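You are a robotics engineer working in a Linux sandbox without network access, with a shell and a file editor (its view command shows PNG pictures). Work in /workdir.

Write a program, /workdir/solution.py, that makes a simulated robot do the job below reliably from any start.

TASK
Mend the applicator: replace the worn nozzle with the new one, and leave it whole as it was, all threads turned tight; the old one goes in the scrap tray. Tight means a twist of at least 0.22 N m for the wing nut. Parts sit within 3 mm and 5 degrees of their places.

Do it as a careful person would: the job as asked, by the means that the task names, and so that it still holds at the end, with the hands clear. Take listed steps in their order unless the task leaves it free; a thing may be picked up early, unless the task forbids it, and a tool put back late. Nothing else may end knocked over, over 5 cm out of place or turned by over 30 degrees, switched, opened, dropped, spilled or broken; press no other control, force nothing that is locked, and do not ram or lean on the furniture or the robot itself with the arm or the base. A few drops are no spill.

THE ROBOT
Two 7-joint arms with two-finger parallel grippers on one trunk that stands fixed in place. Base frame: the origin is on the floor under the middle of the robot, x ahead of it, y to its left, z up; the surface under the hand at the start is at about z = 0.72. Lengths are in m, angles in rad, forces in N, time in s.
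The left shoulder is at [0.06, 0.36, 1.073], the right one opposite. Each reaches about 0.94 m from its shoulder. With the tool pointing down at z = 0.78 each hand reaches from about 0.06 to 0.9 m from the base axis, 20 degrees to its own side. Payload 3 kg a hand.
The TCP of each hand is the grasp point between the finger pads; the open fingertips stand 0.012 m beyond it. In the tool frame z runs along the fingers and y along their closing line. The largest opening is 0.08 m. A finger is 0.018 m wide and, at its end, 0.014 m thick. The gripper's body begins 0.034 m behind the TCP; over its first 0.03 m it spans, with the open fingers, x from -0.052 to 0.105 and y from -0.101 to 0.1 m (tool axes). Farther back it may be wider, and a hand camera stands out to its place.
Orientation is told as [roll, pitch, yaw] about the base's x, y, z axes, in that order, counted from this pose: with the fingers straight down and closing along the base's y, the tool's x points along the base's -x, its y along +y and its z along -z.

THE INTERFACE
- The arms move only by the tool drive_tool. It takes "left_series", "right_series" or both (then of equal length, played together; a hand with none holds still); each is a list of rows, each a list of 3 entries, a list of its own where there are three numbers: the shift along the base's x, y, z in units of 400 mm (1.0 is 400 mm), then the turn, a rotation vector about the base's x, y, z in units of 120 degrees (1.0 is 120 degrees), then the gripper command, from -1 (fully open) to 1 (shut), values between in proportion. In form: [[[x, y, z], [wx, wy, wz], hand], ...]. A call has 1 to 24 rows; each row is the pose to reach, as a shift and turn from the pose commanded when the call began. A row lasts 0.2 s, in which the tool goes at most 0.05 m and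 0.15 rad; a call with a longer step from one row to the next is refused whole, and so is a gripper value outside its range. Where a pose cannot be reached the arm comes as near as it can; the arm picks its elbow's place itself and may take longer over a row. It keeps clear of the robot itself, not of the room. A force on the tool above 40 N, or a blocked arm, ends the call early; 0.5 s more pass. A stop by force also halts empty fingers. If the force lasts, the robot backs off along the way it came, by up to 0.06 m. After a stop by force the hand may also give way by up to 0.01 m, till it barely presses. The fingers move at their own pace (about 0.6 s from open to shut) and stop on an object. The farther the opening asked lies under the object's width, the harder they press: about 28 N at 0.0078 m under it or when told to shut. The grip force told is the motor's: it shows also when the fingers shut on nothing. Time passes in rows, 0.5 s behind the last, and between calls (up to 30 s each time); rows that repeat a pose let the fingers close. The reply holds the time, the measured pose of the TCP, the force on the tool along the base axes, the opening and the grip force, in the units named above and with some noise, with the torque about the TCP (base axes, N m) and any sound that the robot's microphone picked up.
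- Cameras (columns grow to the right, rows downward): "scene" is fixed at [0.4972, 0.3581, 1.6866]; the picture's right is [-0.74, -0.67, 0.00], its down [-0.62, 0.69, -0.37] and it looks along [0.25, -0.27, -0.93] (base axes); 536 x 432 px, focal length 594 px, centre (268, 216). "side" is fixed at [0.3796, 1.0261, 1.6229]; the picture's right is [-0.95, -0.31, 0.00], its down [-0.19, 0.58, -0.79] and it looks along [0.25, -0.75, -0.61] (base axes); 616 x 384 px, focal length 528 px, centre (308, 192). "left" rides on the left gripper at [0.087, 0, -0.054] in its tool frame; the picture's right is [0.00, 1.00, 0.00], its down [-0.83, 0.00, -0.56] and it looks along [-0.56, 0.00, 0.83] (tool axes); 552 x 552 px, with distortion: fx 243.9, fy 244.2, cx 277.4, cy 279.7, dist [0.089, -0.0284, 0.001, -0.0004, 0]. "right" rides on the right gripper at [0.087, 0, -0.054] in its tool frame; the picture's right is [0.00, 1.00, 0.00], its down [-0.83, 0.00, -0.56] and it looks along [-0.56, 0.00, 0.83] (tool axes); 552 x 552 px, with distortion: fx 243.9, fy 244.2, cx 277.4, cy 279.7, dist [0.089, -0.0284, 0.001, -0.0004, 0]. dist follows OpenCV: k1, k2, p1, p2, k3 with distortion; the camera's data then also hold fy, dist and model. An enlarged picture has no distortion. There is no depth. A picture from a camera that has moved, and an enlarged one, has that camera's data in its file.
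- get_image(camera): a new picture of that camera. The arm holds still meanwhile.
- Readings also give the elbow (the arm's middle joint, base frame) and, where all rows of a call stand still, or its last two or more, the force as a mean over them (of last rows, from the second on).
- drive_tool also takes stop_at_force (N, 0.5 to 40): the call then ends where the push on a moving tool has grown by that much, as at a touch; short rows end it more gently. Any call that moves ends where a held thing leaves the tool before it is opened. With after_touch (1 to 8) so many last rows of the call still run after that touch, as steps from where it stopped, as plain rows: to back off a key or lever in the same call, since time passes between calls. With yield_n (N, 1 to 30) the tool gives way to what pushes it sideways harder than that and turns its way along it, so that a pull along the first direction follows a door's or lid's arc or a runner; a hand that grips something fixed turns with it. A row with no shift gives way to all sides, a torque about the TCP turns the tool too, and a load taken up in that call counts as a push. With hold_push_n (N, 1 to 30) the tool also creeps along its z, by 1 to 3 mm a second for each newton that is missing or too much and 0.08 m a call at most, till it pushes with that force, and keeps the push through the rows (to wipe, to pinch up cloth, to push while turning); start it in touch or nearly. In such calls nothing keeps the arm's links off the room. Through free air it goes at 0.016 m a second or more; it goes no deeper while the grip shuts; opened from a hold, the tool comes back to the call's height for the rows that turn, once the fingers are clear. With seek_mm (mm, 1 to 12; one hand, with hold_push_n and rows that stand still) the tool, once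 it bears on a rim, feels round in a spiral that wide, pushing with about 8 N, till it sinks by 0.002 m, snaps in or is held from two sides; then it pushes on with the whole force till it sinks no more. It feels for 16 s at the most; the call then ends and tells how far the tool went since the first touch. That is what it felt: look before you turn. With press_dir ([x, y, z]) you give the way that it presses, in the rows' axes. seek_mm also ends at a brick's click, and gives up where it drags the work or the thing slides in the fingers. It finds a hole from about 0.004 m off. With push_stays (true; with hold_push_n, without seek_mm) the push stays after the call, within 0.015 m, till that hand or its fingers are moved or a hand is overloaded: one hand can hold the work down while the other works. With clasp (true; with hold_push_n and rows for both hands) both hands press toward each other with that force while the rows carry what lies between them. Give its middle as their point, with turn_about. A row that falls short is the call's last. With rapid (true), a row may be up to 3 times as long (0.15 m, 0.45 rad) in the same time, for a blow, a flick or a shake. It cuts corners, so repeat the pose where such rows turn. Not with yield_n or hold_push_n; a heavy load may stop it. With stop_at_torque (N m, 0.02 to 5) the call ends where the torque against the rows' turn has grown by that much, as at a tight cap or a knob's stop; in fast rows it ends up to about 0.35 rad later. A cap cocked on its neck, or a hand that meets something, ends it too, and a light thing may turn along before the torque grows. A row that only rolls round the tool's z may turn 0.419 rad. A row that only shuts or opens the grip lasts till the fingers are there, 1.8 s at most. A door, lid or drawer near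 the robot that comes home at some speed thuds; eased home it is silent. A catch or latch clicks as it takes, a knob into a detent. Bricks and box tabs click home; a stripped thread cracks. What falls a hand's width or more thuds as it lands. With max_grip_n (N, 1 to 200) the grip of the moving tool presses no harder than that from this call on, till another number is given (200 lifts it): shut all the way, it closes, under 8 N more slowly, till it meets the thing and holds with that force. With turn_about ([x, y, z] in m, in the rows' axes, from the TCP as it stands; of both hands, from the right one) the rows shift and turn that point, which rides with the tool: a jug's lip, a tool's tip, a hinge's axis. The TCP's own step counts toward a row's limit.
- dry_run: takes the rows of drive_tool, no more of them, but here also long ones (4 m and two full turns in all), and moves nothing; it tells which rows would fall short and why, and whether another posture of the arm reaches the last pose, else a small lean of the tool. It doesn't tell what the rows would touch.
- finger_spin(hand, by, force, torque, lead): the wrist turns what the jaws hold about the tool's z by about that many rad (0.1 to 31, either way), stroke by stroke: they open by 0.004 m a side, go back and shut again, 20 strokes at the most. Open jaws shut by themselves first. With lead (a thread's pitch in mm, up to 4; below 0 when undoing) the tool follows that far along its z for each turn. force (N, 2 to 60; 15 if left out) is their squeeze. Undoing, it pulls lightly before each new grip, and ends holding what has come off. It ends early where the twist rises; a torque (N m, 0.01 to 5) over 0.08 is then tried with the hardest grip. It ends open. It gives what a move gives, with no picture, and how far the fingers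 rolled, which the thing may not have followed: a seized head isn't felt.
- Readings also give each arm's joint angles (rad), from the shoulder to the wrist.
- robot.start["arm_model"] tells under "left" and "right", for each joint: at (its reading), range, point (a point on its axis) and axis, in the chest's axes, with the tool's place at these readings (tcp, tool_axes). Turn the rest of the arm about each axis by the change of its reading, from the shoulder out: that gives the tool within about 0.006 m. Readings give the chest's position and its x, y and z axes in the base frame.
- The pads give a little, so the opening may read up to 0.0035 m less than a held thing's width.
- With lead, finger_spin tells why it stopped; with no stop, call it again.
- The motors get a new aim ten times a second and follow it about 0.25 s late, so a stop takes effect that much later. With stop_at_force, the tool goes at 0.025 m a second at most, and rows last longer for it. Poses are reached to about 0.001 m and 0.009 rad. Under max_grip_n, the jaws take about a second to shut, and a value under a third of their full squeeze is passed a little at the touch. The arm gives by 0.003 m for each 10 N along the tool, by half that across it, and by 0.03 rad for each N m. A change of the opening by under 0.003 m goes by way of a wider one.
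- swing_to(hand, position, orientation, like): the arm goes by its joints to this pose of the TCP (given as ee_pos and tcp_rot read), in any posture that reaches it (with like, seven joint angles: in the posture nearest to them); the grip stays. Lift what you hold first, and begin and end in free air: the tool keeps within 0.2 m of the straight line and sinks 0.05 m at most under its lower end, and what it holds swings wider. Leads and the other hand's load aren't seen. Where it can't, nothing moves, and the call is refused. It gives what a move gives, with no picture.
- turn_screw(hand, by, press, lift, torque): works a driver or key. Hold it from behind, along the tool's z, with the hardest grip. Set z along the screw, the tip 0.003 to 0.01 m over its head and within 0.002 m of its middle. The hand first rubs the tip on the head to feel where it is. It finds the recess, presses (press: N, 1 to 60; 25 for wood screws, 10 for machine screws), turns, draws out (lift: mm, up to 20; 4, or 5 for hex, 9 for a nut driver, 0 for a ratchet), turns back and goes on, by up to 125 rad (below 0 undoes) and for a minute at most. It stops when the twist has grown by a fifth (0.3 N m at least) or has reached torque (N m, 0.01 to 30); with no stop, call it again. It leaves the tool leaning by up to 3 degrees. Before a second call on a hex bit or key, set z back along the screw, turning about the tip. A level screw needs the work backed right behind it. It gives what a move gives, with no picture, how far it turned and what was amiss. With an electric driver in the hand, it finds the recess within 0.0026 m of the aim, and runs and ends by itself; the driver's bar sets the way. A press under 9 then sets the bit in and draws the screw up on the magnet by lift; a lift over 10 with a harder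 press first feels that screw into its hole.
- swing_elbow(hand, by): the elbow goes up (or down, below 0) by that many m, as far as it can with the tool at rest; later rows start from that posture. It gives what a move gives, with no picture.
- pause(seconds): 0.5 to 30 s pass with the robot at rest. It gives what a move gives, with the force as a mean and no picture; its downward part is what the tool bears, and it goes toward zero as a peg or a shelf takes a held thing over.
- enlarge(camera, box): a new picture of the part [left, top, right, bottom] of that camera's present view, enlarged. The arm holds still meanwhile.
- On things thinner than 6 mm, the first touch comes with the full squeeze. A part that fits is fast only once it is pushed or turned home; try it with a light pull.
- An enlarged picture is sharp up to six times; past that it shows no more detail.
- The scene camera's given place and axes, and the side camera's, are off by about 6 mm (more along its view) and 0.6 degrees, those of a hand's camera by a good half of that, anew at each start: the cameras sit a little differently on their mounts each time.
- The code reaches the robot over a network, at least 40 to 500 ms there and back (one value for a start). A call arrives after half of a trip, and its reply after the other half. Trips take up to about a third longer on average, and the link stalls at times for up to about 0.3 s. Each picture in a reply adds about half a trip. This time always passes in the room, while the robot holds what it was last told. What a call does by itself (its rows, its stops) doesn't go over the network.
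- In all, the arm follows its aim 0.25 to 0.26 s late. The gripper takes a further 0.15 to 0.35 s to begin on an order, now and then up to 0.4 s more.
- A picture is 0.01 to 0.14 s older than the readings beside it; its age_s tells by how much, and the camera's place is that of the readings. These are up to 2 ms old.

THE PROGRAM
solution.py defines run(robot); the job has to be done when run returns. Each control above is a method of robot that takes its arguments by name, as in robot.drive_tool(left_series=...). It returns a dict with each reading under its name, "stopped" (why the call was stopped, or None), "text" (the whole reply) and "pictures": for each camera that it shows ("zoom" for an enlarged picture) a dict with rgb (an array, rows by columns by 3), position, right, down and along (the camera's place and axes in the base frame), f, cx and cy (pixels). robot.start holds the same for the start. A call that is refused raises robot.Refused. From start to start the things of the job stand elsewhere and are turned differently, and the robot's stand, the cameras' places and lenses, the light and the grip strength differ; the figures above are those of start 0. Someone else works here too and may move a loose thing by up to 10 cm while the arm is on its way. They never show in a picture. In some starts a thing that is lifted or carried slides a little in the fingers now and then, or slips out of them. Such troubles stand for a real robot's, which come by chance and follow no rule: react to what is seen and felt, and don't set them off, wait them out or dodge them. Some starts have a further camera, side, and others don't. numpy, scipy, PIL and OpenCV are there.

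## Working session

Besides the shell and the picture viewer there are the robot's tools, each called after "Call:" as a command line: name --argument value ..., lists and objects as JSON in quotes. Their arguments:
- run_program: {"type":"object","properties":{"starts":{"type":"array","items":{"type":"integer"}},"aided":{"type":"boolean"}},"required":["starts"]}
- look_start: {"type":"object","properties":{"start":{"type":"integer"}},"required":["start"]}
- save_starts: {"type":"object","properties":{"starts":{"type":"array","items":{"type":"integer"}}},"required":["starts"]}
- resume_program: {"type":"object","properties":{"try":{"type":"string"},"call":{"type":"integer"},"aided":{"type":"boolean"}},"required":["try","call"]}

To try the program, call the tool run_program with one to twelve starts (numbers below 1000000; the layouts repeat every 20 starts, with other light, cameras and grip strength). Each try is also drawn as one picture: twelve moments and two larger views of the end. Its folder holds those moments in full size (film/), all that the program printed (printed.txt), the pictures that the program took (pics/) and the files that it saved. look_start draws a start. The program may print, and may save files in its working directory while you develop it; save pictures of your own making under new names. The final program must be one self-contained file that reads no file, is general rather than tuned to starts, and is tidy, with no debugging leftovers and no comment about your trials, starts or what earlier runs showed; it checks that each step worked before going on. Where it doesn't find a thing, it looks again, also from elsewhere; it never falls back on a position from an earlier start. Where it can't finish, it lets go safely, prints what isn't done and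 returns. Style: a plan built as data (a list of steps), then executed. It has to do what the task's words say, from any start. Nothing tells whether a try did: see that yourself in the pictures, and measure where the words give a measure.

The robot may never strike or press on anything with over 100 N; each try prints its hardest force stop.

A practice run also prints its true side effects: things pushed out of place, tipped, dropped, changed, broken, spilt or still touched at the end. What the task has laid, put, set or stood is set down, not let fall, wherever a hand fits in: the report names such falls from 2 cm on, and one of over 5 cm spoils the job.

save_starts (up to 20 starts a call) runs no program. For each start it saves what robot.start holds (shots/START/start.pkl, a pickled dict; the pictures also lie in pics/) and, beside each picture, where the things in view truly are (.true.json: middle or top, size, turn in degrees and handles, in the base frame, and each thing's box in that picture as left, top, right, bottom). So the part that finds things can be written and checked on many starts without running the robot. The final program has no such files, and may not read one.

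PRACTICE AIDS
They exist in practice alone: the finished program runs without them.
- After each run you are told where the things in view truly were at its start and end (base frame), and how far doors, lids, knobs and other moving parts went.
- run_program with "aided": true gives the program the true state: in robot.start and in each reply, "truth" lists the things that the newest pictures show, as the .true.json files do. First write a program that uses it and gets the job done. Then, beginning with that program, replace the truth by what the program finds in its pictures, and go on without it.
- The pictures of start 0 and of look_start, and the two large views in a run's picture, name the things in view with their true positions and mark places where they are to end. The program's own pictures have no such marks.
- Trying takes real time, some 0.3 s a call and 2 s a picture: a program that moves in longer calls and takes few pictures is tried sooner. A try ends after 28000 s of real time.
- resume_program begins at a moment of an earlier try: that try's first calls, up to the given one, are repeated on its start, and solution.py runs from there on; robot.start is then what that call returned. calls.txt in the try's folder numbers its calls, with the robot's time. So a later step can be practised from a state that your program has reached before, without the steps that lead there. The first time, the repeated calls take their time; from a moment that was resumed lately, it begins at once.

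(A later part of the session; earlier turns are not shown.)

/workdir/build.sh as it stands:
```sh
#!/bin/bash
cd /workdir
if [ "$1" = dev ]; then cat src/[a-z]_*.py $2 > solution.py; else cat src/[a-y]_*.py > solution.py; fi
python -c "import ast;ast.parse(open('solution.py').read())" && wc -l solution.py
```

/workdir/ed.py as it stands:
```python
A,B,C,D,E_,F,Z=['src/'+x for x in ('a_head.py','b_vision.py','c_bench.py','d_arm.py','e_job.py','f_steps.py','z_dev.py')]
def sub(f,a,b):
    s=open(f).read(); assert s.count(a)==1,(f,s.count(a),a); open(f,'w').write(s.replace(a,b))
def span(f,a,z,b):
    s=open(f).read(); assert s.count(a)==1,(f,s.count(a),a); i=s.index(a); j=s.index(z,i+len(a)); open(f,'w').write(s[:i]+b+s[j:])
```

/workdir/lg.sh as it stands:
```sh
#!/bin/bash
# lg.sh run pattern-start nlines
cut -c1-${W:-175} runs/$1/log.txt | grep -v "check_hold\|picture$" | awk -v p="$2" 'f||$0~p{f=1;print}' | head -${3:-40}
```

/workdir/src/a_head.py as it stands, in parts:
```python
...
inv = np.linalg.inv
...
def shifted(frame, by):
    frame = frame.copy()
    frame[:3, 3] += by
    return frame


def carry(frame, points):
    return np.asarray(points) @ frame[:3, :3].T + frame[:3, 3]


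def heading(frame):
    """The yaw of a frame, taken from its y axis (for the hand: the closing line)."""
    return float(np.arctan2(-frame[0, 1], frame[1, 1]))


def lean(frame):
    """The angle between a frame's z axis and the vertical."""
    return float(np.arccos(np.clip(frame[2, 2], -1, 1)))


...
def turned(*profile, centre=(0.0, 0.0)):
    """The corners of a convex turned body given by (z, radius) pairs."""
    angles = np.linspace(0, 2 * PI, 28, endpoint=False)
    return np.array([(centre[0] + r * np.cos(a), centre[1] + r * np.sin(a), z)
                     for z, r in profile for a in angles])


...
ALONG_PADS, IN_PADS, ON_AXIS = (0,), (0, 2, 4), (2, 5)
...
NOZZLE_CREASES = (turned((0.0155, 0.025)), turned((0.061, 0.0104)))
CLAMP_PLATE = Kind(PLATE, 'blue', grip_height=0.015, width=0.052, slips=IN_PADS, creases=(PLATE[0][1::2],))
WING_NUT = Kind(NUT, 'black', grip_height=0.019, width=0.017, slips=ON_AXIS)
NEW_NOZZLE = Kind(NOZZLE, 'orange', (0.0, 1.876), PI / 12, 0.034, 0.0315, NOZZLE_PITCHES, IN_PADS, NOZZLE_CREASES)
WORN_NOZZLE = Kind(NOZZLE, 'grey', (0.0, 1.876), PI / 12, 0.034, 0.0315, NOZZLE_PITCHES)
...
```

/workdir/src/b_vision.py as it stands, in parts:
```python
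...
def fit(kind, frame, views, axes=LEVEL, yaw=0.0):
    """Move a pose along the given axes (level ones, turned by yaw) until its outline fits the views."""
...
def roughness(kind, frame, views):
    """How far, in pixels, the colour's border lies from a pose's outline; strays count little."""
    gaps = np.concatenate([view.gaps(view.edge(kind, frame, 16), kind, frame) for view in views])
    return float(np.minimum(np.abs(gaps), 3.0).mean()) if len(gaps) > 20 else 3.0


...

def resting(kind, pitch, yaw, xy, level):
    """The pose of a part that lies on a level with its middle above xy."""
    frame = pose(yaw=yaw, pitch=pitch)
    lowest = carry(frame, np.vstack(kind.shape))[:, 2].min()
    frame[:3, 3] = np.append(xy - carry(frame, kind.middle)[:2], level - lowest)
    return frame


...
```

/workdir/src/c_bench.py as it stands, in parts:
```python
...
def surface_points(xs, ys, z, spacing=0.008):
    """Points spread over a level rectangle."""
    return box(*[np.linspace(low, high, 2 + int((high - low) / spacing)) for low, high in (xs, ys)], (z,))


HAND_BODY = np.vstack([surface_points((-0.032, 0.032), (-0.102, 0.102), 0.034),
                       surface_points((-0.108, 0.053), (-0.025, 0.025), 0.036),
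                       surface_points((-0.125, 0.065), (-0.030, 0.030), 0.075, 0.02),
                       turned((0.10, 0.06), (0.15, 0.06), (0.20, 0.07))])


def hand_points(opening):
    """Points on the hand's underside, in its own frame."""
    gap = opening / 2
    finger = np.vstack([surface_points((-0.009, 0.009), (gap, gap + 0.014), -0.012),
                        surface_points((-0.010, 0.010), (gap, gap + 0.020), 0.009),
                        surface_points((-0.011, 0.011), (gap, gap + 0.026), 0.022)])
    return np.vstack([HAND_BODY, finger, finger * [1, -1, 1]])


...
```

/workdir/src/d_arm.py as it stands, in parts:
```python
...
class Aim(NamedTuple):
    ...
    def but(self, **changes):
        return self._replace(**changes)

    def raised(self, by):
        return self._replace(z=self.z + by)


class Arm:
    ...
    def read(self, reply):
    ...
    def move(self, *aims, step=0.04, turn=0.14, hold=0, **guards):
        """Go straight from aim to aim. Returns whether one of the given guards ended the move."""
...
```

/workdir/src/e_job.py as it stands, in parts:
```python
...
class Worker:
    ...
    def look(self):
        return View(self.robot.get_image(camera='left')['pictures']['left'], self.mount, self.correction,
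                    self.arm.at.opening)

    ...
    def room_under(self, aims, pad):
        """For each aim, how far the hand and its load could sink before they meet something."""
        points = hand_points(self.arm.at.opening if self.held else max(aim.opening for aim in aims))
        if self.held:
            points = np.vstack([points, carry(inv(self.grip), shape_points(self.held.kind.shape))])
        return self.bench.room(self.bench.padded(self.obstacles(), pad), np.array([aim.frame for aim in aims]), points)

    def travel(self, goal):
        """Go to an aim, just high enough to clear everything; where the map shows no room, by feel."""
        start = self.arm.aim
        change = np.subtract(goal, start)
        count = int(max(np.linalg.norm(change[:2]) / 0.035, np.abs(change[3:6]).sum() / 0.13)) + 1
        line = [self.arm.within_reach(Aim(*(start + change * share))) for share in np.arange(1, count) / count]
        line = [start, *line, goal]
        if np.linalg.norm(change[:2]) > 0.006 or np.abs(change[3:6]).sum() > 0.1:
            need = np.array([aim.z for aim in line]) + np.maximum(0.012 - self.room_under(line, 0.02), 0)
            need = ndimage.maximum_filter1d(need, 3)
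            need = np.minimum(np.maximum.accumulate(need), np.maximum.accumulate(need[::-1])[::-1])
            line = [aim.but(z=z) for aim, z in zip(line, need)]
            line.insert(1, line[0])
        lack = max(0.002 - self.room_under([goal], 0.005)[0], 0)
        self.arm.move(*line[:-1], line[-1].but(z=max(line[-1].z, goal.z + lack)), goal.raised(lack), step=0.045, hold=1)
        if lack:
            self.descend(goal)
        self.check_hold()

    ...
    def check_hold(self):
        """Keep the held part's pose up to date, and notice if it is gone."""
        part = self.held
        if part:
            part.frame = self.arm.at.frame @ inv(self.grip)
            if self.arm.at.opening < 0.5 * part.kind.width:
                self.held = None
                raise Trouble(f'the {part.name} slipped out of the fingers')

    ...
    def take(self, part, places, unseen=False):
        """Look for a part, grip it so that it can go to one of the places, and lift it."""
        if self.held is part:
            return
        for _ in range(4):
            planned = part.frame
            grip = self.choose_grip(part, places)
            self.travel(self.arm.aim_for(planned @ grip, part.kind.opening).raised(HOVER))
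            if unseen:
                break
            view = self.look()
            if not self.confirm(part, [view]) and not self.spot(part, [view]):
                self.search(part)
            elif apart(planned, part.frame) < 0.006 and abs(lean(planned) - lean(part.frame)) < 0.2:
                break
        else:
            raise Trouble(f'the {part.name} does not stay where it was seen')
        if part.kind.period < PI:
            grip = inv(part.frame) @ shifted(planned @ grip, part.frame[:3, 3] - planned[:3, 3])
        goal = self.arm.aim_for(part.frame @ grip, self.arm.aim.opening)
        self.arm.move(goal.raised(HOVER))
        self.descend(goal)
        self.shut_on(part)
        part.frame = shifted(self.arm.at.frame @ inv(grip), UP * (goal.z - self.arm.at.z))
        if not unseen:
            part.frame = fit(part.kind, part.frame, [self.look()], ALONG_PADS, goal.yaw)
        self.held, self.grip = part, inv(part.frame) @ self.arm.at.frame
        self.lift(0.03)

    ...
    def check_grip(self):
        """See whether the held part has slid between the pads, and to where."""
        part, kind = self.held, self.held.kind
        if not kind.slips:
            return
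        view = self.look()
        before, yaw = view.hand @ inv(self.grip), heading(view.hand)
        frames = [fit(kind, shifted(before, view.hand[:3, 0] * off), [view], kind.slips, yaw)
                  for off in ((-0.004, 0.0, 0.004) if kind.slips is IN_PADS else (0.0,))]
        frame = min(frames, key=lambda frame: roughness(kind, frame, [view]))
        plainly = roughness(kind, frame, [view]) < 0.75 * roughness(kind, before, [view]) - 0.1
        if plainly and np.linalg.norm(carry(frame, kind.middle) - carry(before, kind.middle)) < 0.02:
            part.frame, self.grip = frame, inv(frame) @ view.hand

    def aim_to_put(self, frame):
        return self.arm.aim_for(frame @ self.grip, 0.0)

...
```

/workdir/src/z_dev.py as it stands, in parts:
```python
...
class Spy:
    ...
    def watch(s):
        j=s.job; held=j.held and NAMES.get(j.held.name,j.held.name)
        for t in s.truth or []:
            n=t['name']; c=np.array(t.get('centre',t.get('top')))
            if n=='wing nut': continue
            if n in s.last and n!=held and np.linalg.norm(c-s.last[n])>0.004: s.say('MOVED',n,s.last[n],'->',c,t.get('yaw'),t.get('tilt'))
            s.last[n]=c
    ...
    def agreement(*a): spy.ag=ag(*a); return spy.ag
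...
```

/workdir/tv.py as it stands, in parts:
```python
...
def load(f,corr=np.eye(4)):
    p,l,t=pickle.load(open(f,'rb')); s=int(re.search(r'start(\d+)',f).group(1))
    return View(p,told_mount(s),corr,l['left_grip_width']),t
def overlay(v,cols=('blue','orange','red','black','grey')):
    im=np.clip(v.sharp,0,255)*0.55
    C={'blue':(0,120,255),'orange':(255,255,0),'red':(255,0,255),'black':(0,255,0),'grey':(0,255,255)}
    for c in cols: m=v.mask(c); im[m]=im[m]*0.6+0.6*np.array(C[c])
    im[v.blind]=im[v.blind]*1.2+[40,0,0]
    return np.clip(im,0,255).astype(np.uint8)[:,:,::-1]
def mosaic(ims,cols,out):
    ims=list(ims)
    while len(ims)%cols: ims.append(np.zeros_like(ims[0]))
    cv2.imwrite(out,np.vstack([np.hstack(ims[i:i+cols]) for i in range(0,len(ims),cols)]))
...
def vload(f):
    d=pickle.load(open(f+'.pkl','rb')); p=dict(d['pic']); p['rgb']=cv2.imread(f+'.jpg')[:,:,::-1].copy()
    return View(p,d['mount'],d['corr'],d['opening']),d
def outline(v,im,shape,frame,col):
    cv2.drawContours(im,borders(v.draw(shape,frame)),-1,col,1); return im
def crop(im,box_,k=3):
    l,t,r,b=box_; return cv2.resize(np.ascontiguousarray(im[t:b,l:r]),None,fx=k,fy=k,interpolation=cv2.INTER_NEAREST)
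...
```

Call:
resume_program --try "015_start8" --call 26 --aided true

```text
start 8: the program ran to its end; ended at 103 s after 46 calls; force stops 0; side effects: nz nut2 is still touched; picture: runs/016_start8/film.png
truly, at the start (base frame, m): new nozzle middle [0.818, 0.065, 0.75], turned -74.0 degrees; clamp plate middle [0.735, 0.2, 0.794], turned -90.0 degrees; wing nut middle [0.735, 0.256, 0.813], turned -90.0 degrees; wing nut middle [0.735, 0.144, 0.813], turned -90.0 degrees; worn nozzle middle [0.735, 0.2, 0.803], turned -90.0 degrees; scrap top [0.789, -0.122, 0.724], turned -121.0 degrees; green plug middle [0.621, 0.345, 0.727], turned 1.0 degrees; scrap tray middle [0.789, -0.122, 0.735], turned -121.0 degrees; blue plug middle [0.657, 0.405, 0.727], turned 1.0 degrees; red plug middle [0.693, 0.345, 0.727], turned 1.0 degrees
truly, at the end (base frame, m): new nozzle middle [0.818, 0.065, 0.75], turned -74.0 degrees; clamp plate middle [0.735, 0.2, 0.794], turned -90.0 degrees; wing nut middle [0.735, 0.256, 0.813], turned -90.0 degrees; wing nut middle [0.735, 0.144, 0.813], turned -83.0 degrees; worn nozzle middle [0.736, 0.199, 0.803], turned -90.0 degrees; scrap top [0.789, -0.122, 0.724], turned -121.0 degrees; scrap tray middle [0.789, -0.122, 0.735], turned -121.0 degrees; green plug middle [0.621, 0.345, 0.727], turned 1.0 degrees; red plug middle [0.693, 0.345, 0.727], turned 1.0 degrees; blue plug middle [0.657, 0.405, 0.727], turned 1.0 degrees
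0 0 True z 12.1 model 12.0 tip 12.0 [61.5  0.   0. ] [-0.4  0.5  0.9] stopped in row 4 (left hand): the force on the tool changed by as much
-27 0 True z 14.7 model 17.0 tip 14.8 [ 61.  -26.7   0.1] [0.  0.2 0. ] stopped in row 5 (left hand): the force on the tool changed by as much
-32 0 True z 14.8 model 26.7 tip 15.0 [ 61.6 -32.4  -0.1] [-0.2 -0.2  0.5] stopped in row 8 (left hand): the force on the tool changed by as much
-37 0 True z 17.7 model 36.2 tip 15.0 [ 61.2 -36.9   0.1] [-0.3  0.8  0.2] stopped in row 10 (left hand): the force on the tool changed by as muc
-45 0 True z 32.2 model 50.9 tip 14.9 [ 61.2 -44.8   0.1] [ 0.2  0.4 -0.2] stopped in row 10 (left hand): the force on the tool changed by as muc
-55 0 True z 49.7 model 67.8 tip 14.3 [ 61.3 -54.9   0.3] [ 0.2 -0.2  0.2] stopped in row 9 (left hand): the force on the tool changed by as much
48 0 True z 14.5 model 15.3 tip 14.7 [61.8 47.8  0.3] [ 0.4 -0.6  0.2] stopped in row 4 (left hand): the force on the tool changed by as much
54 0 True z 15.4 model 21.7 tip 14.3 [61.2 53.9 -0.1] [-0.3 -0.1  0.4] stopped in row 5 (left hand): the force on the tool changed by as much
60 0 True z 22.3 model 27.9 tip 13.8 [61.5 60.   0. ] [-1.1 -0.1 -0.2] stopped in row 6 (left hand): the force on the tool changed by as much
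66 0 True z 29.0 model 33.8 tip 13.1 [61.5 66.   0.1] [-0.8  0.3  0.1] stopped in row 5 (left hand): the force on the tool changed by as much
72 0 a move was stopped (stopped in row 2 (left hand): the arm was blocked (hand on something outside); the commanded pose is now the measured one)
80 0 a move was stopped (stopped in row 4 (left hand): the arm was blocked (hand on something outside); the commanded pose is now the measured one)
0 25 a move was stopped (stopped in row 2 (left hand): the arm was blocked (hand on something outside); the commanded pose is now the measured one)
0 35 a move was stopped (stopped in row 4 (left hand): the arm was blocked (hand on something outside); the commanded pose is now the measured one)
```

```bash
cd /workdir && cat > t3.py <<'E'
exec(open('tv.py').read())
K={'clamp plate':CLAMP_PLATE,'new nozzle':NEW_NOZZLE,'worn nozzle':WORN_NOZZLE,'left nut':WING_NUT,'right nut':WING_NUT}
for r in sys.argv[1:]:
    for f in sorted(glob.glob(f'runs/{r}/v*.pkl')):
        d=pickle.load(open(f,'rb'))
        if not d['held']: continue
        v,d=vload(f[:-4]); k=K[d['held']]; fr=v.hand@inv(d['grip'])
        n='wing nut' if k is WING_NUT else d['held']
        T=[t for t in d['truth'] if t['name']==n]; c=carry(fr,k.middle)
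        t=min(T,key=lambda t:np.linalg.norm(t['centre']-c))
        none=[np.zeros(v.size,bool)]
        out=f"{r[4:]} {f[-8:-4]} {d['held'][:9]:9s} hl {np.degrees(lean(v.hand)):.0f} ag {agreement(k,fr,[v],none):.2f} ro {roughness(k,fr,[v]):.2f} err {np.round((c-t['centre'])*1e3,1)}"
        g=fit(k,fr,[v],(2,)); out+=f" | z-fit {np.round((carry(g,k.middle)-t['centre'])*1e3,1)} ro {roughness(k,g,[v]):.2f}"
        g=fit(k,fr,[v],(0,2),heading(v.hand)); out+=f" | xz {np.round((carry(g,k.middle)-t['centre'])*1e3,1)} ro {roughness(k,g,[v]):.2f}"
        print(out)
E
python t3.py 015_start8 015_start16 015_start11 015_start15 015_start10 014_start13
```

```text
start8 v073 left nut  hl 0 ag 0.70 ro 2.65 err [ 1.2 -0.   1. ] | z-fit [ 1.2 -0.   0.1] ro 2.43 | xz [ 34.2   0.1 -17.3] ro 1.85
start8 v125 right nut hl 0 ag 0.68 ro 2.71 err [ 0.4 -0.4  0.5] | z-fit [ 0.4 -0.4  2.7] ro 2.66 | xz [ 0.4 -6.6 -0.1] ro 2.65
start8 v139 clamp pla hl 0 ag 0.90 ro 0.80 err [0.5 1.4 0.9] | z-fit [0.5 1.4 1.1] ro 0.75 | xz [0.5 1.  0.9] ro 0.33
start8 v151 worn nozz hl 30 ag 0.73 ro 2.23 err [ 0.3  0.2 -0.5] | z-fit [ 0.3  0.2 -0.5] ro 2.23 | xz [ 1.7  0.2 -0.8] ro 2.29
start8 v168 new nozzl hl 15 ag 0.96 ro 1.07 err [0.2 0.2 0.7] | z-fit [0.2 0.2 1.1] ro 0.77 | xz [ 0.7 -0.4  0.6] ro 0.49
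start8 v186 clamp pla hl 0 ag 0.90 ro 0.85 err [0.7 0.9 1. ] | z-fit [0.7 0.9 1.2] ro 0.82 | xz [0.7 0.6 0.9] ro 0.49
start8 v201 left nut  hl 0 ag 0.86 ro 1.68 err [ 0.8  0.7 -0.2] | z-fit [ 0.8  0.7 -0.3] ro 1.67 | xz [ 0.9  2.3 -1.3] ro 1.68
start8 v226 right nut hl 0 ag 0.86 ro 1.82 err [ 0.1 -0.2  0.3] | z-fit [ 0.1 -0.2  0.5] ro 1.84 | xz [ 1.3  2.6 -0.9] ro 1.77
start16 v073 left nut  hl 0 ag 0.69 ro 2.44 err [-0.1  0.3  0.6] | z-fit [-0.1  0.3  0.6] ro 2.44 | xz [ 33.2   0.5 -16. ] ro 1.72
start16 v124 right nut hl 0 ag 0.69 ro 2.43 err [-0.3  0.2  0.7] | z-fit [-0.3  0.2  0.4] ro 2.39 | xz [ 32.    0.2 -16.1] ro 2.04
start16 v138 clamp pla hl 0 ag 0.90 ro 2.64 err [-1.3 -0.2  0.1] | z-fit [-1.3 -0.2  2. ] ro 1.75 | xz [-0.7 -0.2  0.9] ro 1.44
start16 v150 worn nozz hl 0 ag 0.94 ro 2.21 err [-0.6  0.9  0.2] | z-fit [-0.6  0.9  1.6] ro 1.58 | xz [-0.   0.4  0.7] ro 1.68
start16 v165 new nozzl hl 22 ag 0.74 ro 2.48 err [-6.3 11.3  0.1] | z-fit [-6.3 11.3 -0.7] ro 2.33 | xz [-4.9  8.8 -1.2] ro 2.32
start16 v179 clamp pla hl 0 ag 0.91 ro 1.89 err [-0.9  0.7  0.1] | z-fit [-0.9  0.7  0.8] ro 1.59 | xz [-0.9  1.1  2. ] ro 1.31
start16 v194 left nut  hl 0 ag 0.88 ro 1.68 err [ 0.9  1.2 -0.1] | z-fit [0.9 1.2 0.3] ro 1.59 | xz [0.9 1.  0.4] ro 1.58
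start16 v217 right nut hl 0 ag 0.85 ro 2.05 err [ 0.9  0.2 -0.5] | z-fit [0.9 0.2 0.2] ro 1.97 | xz [ 1.1  1.1 -0.3] ro 1.96
start11 v073 left nut  hl 0 ag 0.70 ro 2.51 err [ 0.2 -0.6  0.3] | z-fit [ 0.2 -0.6 -0.1] ro 2.43 | xz [ 32.2  -0.4 -15.2] ro 1.79
start11 v124 right nut hl 0 ag 0.69 ro 2.70 err [-0.2 -0.7  0.8] | z-fit [-0.2 -0.7 -0.3] ro 2.47 | xz [ 31.8  -0.6 -15.6] ro 1.83
start11 v138 clamp pla hl 0 ag 0.95 ro 1.67 err [ 0.8 -0.4  0.1] | z-fit [ 0.8 -0.4 -0.5] ro 1.66 | xz [ 0.2 -0.4  0.6] ro 0.89
start11 v150 worn nozz hl 0 ag 0.91 ro 1.70 err [ 0.2  0.1 -0.2] | z-fit [ 0.2  0.1 -0.2] ro 1.70 | xz [ 1.3  0.1 -1.2] ro 1.73
start15 v073 left nut  hl 0 ag 0.69 ro 2.57 err [-0.1  0.6  0. ] | z-fit [-0.1  0.6 -0.3] ro 2.52 | xz [ 31.6   0.8 -16.6] ro 1.82
start15 v124 right nut hl 0 ag 0.70 ro 2.55 err [ 1.1  0.2 -1. ] | z-fit [ 1.1  0.2 -0.6] ro 2.52 | xz [ 23.1  22.4 -16.3] ro 1.80
start15 v139 clamp pla hl 0 ag 0.91 ro 2.22 err [-0.7 -0.3  0.8] | z-fit [-0.7 -0.3  2.3] ro 1.58 | xz [-0.1 -0.3  0.7] ro 1.54
start15 v151 worn nozz hl 0 ag 0.91 ro 2.40 err [-1.2  1.  -0.1] | z-fit [-1.2  1.  -1.6] ro 2.38 | xz [ 0.4 -1.7 -2.8] ro 1.58
start15 v166 new nozzl hl 0 ag 0.91 ro 1.91 err [-1.   1.2 -0.2] | z-fit [-1.   1.2  0.6] ro 1.67 | xz [-1.2  1.5  0.8] ro 1.65
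start15 v180 clamp pla hl 0 ag 0.87 ro 2.95 err [-1.3  1.2  4.7] | z-fit [-1.3  1.2  0.2] ro 1.79 | xz [-1.3 -0.9 -0.5] ro 1.54
start15 v195 left nut  hl 0 ag 0.87 ro 1.55 err [0.1 0.7 0.4] | z-fit [0.1 0.7 0.6] ro 1.55 | xz [0.2 0.9 0.4] ro 1.56
start15 v218 right nut hl 1 ag 0.86 ro 1.84 err [1.  1.9 0.4] | z-fit [1.  1.9 0.1] ro 1.79 | xz [0.9 1.4 0.4] ro 1.76
start10 v073 left nut  hl 0 ag 0.70 ro 2.42 err [ 0.1 -0.2 -0.6] | z-fit [ 0.1 -0.2 -0.6] ro 2.42 | xz [ 33.3  -0.1 -16.9] ro 1.72
start10 v124 right nut hl 0 ag 0.69 ro 2.55 err [ 0.5 -0.4  0.3] | z-fit [ 0.5 -0.4 -0.3] ro 2.44 | xz [ 23.2  22.3 -16.1] ro 1.71
start10 v138 clamp pla hl 0 ag 0.92 ro 1.33 err [ 1.1 -0.4  0.3] | z-fit [ 1.1 -0.4 -0.4] ro 1.13 | xz [1.1 0.1 1. ] ro 0.95
start10 v150 worn nozz hl 15 ag 0.94 ro 1.46 err [ 0.1 -0.   0.1] | z-fit [ 0.1 -0.   0.7] ro 1.30 | xz [0.1 0.  0.7] ro 1.30
start10 v165 new nozzl hl 0 ag 0.94 ro 1.45 err [ 0.1  0.2 -0.1] | z-fit [0.1 0.2 0.4] ro 1.55 | xz [-0.3  0.6  1.1] ro 1.47
start10 v188 clamp pla hl 0 ag 0.92 ro 0.90 err [ 0.6 -0.2 -0.2] | z-fit [ 0.6 -0.2 -0.2] ro 0.90 | xz [0.6 0.1 0.3] ro 0.66
start10 v203 left nut  hl 0 ag 0.87 ro 1.61 err [-0.2  0.6 -0.5] | z-fit [-0.2  0.6 -0.5] ro 1.60 | xz [-0.1  2.1 -1.6] ro 1.57
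start10 v226 right nut hl 0 ag 0.85 ro 2.21 err [ 0.7  0.4 -0.4] | z-fit [0.7 0.4 1.1] ro 2.13 | xz [ 2.   4.4 -2.4] ro 1.78
start13 v070 left nut  hl 0 ag 0.73 ro 2.74 err [ 0.1 -0.1 -2. ] | z-fit [ 0.1 -0.1 -0.5] ro 2.44 | xz [ 33.3   0.1 -15.8] ro 1.86
start13 v121 right nut hl 0 ag 0.72 ro 2.71 err [0.1 0.7 0.1] | z-fit [ 0.1  0.7 -1.1] ro 2.43 | xz [ 22.   22.8 -15.8] ro 1.98
start13 v136 clamp pla hl 0 ag 0.92 ro 1.46 err [ 0.4 -0.5  0.3] | z-fit [ 0.4 -0.5 -0.5] ro 1.15 | xz [ 0.4 -0.1 -0.3] ro 0.76
start13 v148 worn nozz hl 0 ag 0.96 ro 0.69 err [-0.  -0.3  0.1] | z-fit [-0.  -0.3  0.4] ro 0.59 | xz [ 0.1 -0.3  0.3] ro 0.59
start13 v164 new nozzl hl 15 ag 0.95 ro 0.82 err [ 0.2 -0.7  0.1] | z-fit [ 0.2 -0.7  0.2] ro 0.75 | xz [ 0.6 -1.1 -0.1] ro 0.68
start13 v178 clamp pla hl 0 ag 0.91 ro 1.09 err [ 0.4 -0.7 -0.1] | z-fit [ 0.4 -0.7 -0.5] ro 0.88 | xz [ 0.4 -0.2 -0.4] ro 0.47
start13 v193 left nut  hl 0 ag 0.87 ro 1.65 err [-0.5 -0.7 -0. ] | z-fit [-0.5 -0.7  0.5] ro 1.56 | xz [-0.2  0.9 -0.3] ro 1.53
start13 v233 right nut hl 0 ag 0.87 ro 1.84 err [-0.1  0.1 -0.2] | z-fit [-0.1  0.1  0.4] ro 1.65 | xz [ 1.3  3.9 -1.3] ro 1.53
```

```bash
cd /workdir && python - <<'E'
exec(open('tv.py').read())
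ims=[]
for f,k in [('015_start8/v073',WING_NUT),('015_start8/v201',WING_NUT),('015_start16/v163',NEW_NOZZLE),('015_start16/v165',NEW_NOZZLE)]:
    try: v,d=vload('runs/'+f)
    except Exception as e: print(e); continue
    fr=v.hand@inv(d['grip']) if d['held'] else d['parts']['new nozzle']
    a=np.ascontiguousarray(np.clip(v.sharp,0,255).astype(np.uint8)[:,:,::-1]); outline(v,a,k.shape,fr,(255,255,255))
    b=np.ascontiguousarray(overlay(v,(k.colour,)))
    ims+=[crop(a,(170,220,390,440),2),crop(b,(170,220,390,440),2)]
mosaic(ims,4,'m.png')
E
W=200 ./lg.sh 015_start16 "fit the new" 22
```

```text
[Errno 2] No such file or directory: 'runs/015_start16/v163.pkl'
[156 403s] ===== fit the new nozzle
[157 407s]   drive 10  [0.7927, -0.0254, 0.809] [0.0, -0.391, -0.471] F [-0.4, 0.8, -0.5] T -0.01 w 0.0492 
[158 407s] confirm True new nozzle at [ 0.7906 -0.0253  0.7507] yaw 3.9 lean 0.0 | err [-1.4  1.7  0.7] true yaw -123.0 tilt 0 agree 0.96  
[159 409s]   drive 1  [0.7907, -0.0256, 0.8093] [0.0, -0.391, -0.471] F [0.2, -0.2, -0.2] T 0.02 w 0.0492 
[160 412s]   drive 12 {'stop_at_force': 5} [0.791, -0.0249, 0.7543] [0.0, -0.391, -0.471] F [0.0, -0.5, 0.7] T -0.03 w 0.0492 
[161 414s]   drive 1  [0.7909, -0.0247, 0.754] [0.0, -0.391, -0.471] F [0.1, -0.7, 0.9] T 0.01 w 0.031 
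[163 418s]   drive 7 {'stop_at_force': 12} [0.7904, -0.0256, 0.7845] [0.0, -0.391, -0.471] F [0.0, -0.2, 0.0] T 0.02 w 0.031 
[163 418s] take  new nozzle at [ 0.7817 -0.0211  0.7812] yaw 4.2 lean 0.1 | err [-10.3   4.9   0.2] true yaw -123.0 tilt 0  inhand [-22.    0.1 -27.5] 
[164 421s]   drive 11  [0.7394, 0.191, 0.8237] [0.0, -0.393, -1.072] F [-0.6, -0.3, -1.0] T -0.02 w 0.031 
[165 421s] check_grip  new nozzle at [0.7396 0.1895 0.8204] yaw -30.1 lean 2.6 | err [-0.4  0.5  0.4] true yaw -158.0 tilt 0  inhand [-11.9   0.1 -31.4] 
[166 423s]   drive 2  [0.7337, 0.2021, 0.8206] [0.003, -0.436, -1.072] F [-0.1, 0.3, -0.4] T 0.0 w 0.031 
[167 426s]   drive 10 {'stop_at_force': 4} [0.7343, 0.2025, 0.808] [0.003, -0.436, -1.072] F [1.0, -0.3, -0.1] T -0.01 w 0.031 ["stopped in row 9 (left hand): the force on the tool changed by as much 
[168 428s]   drive 1  [0.7343, 0.2025, 0.8081] [0.003, -0.436, -1.072] F [0.1, 1.0, -0.5] T 0.03 w 0.0478 
[168 428s] release  new nozzle at [0.7356 0.2003 0.805 ] yaw -30.1 lean 0.2 | err [0.6 0.3 2. ] true yaw -158.0 tilt 0   
[169 429s]   drive 4  [0.7338, 0.2022, 0.8626] [0.004, -0.435, -1.072] F [0.6, 0.7, -0.5] T 0.0 w 0.0478 
[170 429s] confirm True new nozzle at [0.7341 0.2021 0.8037] yaw -28.2 lean 0.0 | err [-0.9  2.1  0.7] true yaw -158.0 tilt 0 agree 0.97  
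[170 429s] ===== fit the clamp plate
[171 435s]   drive 16  [0.6505, 0.0627, 0.7902] [0.002, -0.005, 0.0] F [0.4, 0.1, 1.1] T 0.01 w 0.0698 
[172 435s] confirm True clamp plate at [0.651  0.0611 0.7262] yaw -0.1 lean 0.0 | err [-0.   0.1  0.2] true yaw 0.0 tilt 0 agree 0.95  
[173 437s]   drive 1  [0.6507, 0.0612, 0.7904] [0.002, -0.005, 0.0] F [0.5, -0.2, 0.7] T -0.02 w 0.0698 
[174 440s]   drive 11 {'stop_at_force': 5} [0.6511, 0.0614, 0.736] [0.002, -0.004, 0.0] F [-0.8, -0.5, 0.4] T -0.03 w 0.0698 
[175 442s]   drive 1  [0.6508, 0.0613, 0.736] [-0.007, 0.001, 0.0] F [-0.9, 0.3, 2.7] T -0.06 w 0.0517 
```

View /workdir/m.png

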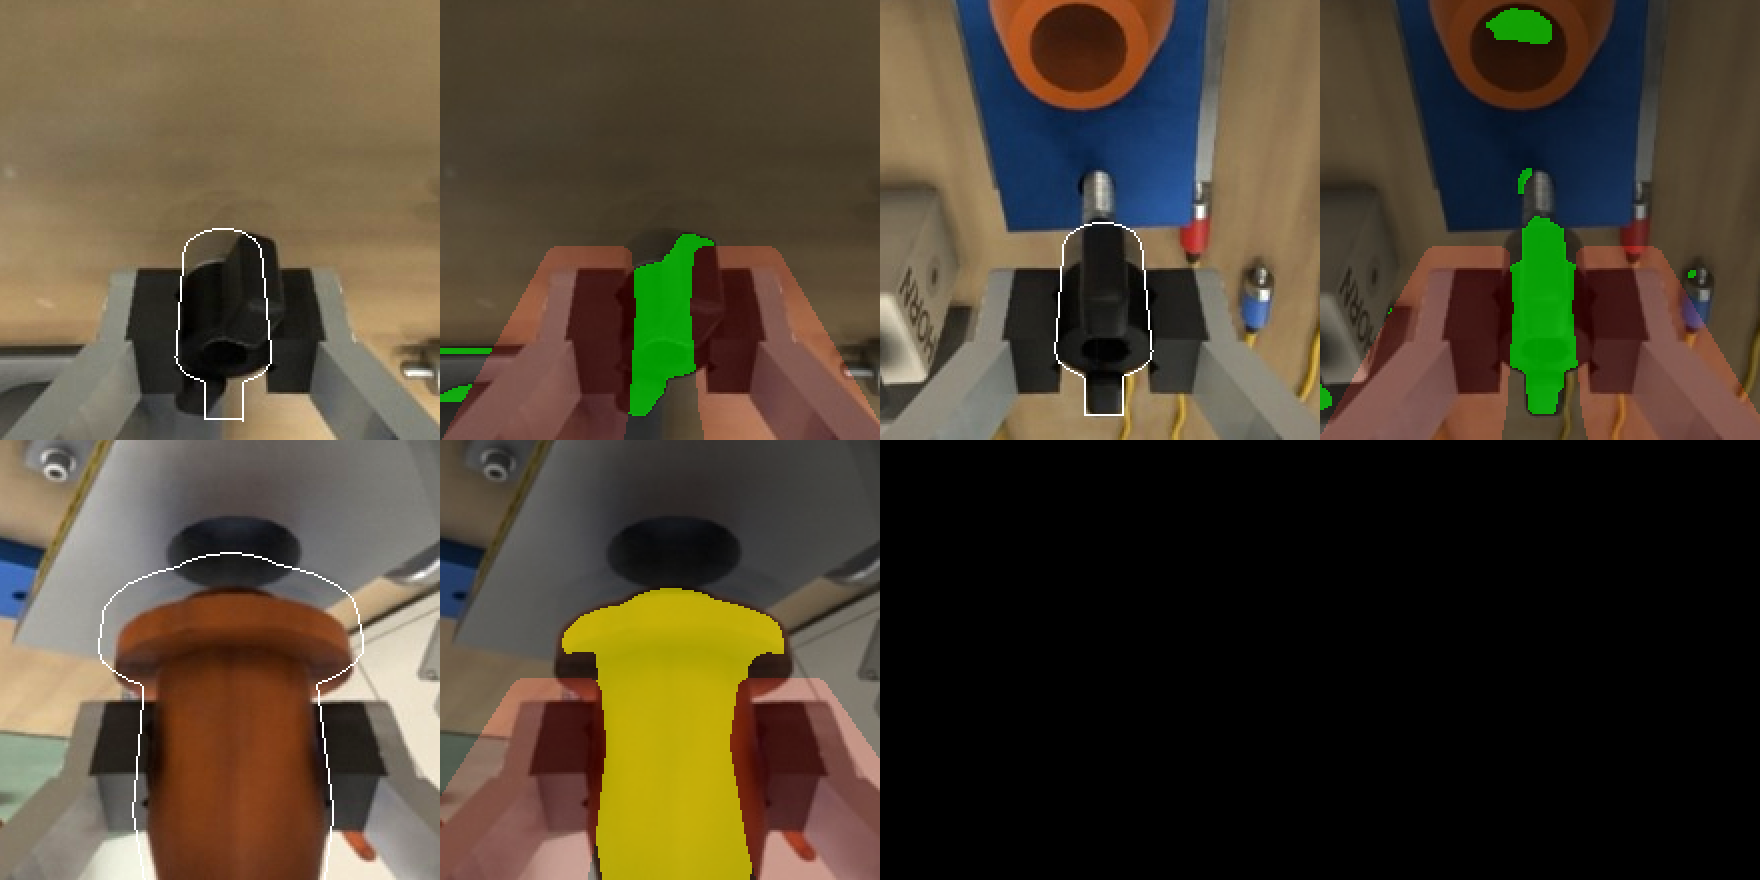

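```bash
cd /workdir && python - <<'E'
from ed import *
span(C,"HAND_BODY = np.vstack(","\n\n\ndef hand_points","""HAND_BODY = np.vstack([surface_points((-0.032, 0.032), (-0.102, 0.102), 0.034),
                       surface_points((-0.064, 0.040), (-0.025, 0.025), 0.038),
                       surface_points((-0.096, 0.052), (-0.025, 0.025), 0.045) + (0, 0, 0),
                       surface_points((-0.108, 0.055), (-0.030, 0.030), 0.064, 0.02),
                       turned((0.10, 0.06), (0.15, 0.06), (0.20, 0.07))])""")
sub(C,"""surface_points((-0.096, 0.052), (-0.025, 0.025), 0.045) + (0, 0, 0),
""","""surface_points((-0.080, 0.052), (-0.025, 0.025), 0.044),
                       surface_points((-0.096, -0.080), (-0.025, 0.025), 0.049),
""")
sub(A,"grip_height=0.015, width=0.052","grip_height=0.014, width=0.052")
sub(E_,"""            need = np.array([aim.z for aim in line]) + np.maximum(0.012 - self.room_under(line, 0.02), 0)
""","""            margin = 0.018 if self.held else 0.012
            need = np.array([aim.z for aim in line]) + np.maximum(margin - self.room_under(line, 0.02), 0)
""")
sub(E_,"""        self.arm.move(*line[:-1], line[-1].but(z=max(line[-1].z, goal.z + lack)), goal.raised(lack), step=0.045, hold=1)
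""","""        self.arm.move(*line[:-1], line[-1].but(z=max(line[-1].z, goal.z + lack)), goal.raised(lack),
                      step=0.018 if self.held else 0.045, hold=1)
""")
sub(E_,"""            part.frame = fit(part.kind, part.frame, [self.look()], ALONG_PADS, goal.yaw)
""","""            part.frame = seen_in_hand(part.kind, part.frame, self.look(), ALONG_PADS)
""")
span(E_,"        view = self.look()\n        before, yaw = view.hand","\n    def aim_to_put","""        view = self.look()
        part.frame = seen_in_hand(part.kind, view.hand @ inv(self.grip), view, part.kind.slips)
        self.grip = inv(part.frame) @ view.hand
""")
sub(E_,"""        part, kind = self.held, self.held.kind
        if not kind.slips:
            return
""","""        part = self.held
        if not part.kind.slips:
            return
""")
sub(B,"def resting(kind","""def seen_in_hand(kind, frame, view, axes):
    \"\"\"A gripped part's pose: the expected one, unless the picture plainly shows it elsewhere.\"\"\"
    starts = [shifted(frame, view.hand[:3, 0] * off) for off in ((-0.004, 0.0, 0.004) if 0 in axes else (0.0,))]
    best = min((fit(kind, start, [view], axes, heading(view.hand)) for start in starts),
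               key=lambda other: roughness(kind, other, [view]))
    plainly = roughness(kind, best, [view]) < 0.75 * roughness(kind, frame, [view]) - 0.1
    near = np.linalg.norm(carry(best, kind.middle) - carry(frame, kind.middle)) < 0.02
    return best if plainly and near else frame


def resting(kind""")
sub(Z,"""            if n=='wing nut': continue
""","""            if n=='wing nut': continue
""")
E
cat > exp/skip.py <<'E'
SKIP=('run the','tighten','try the','inspect')
E
./build.sh dev exp/skip.py
```

```text
1406 solution.py
```

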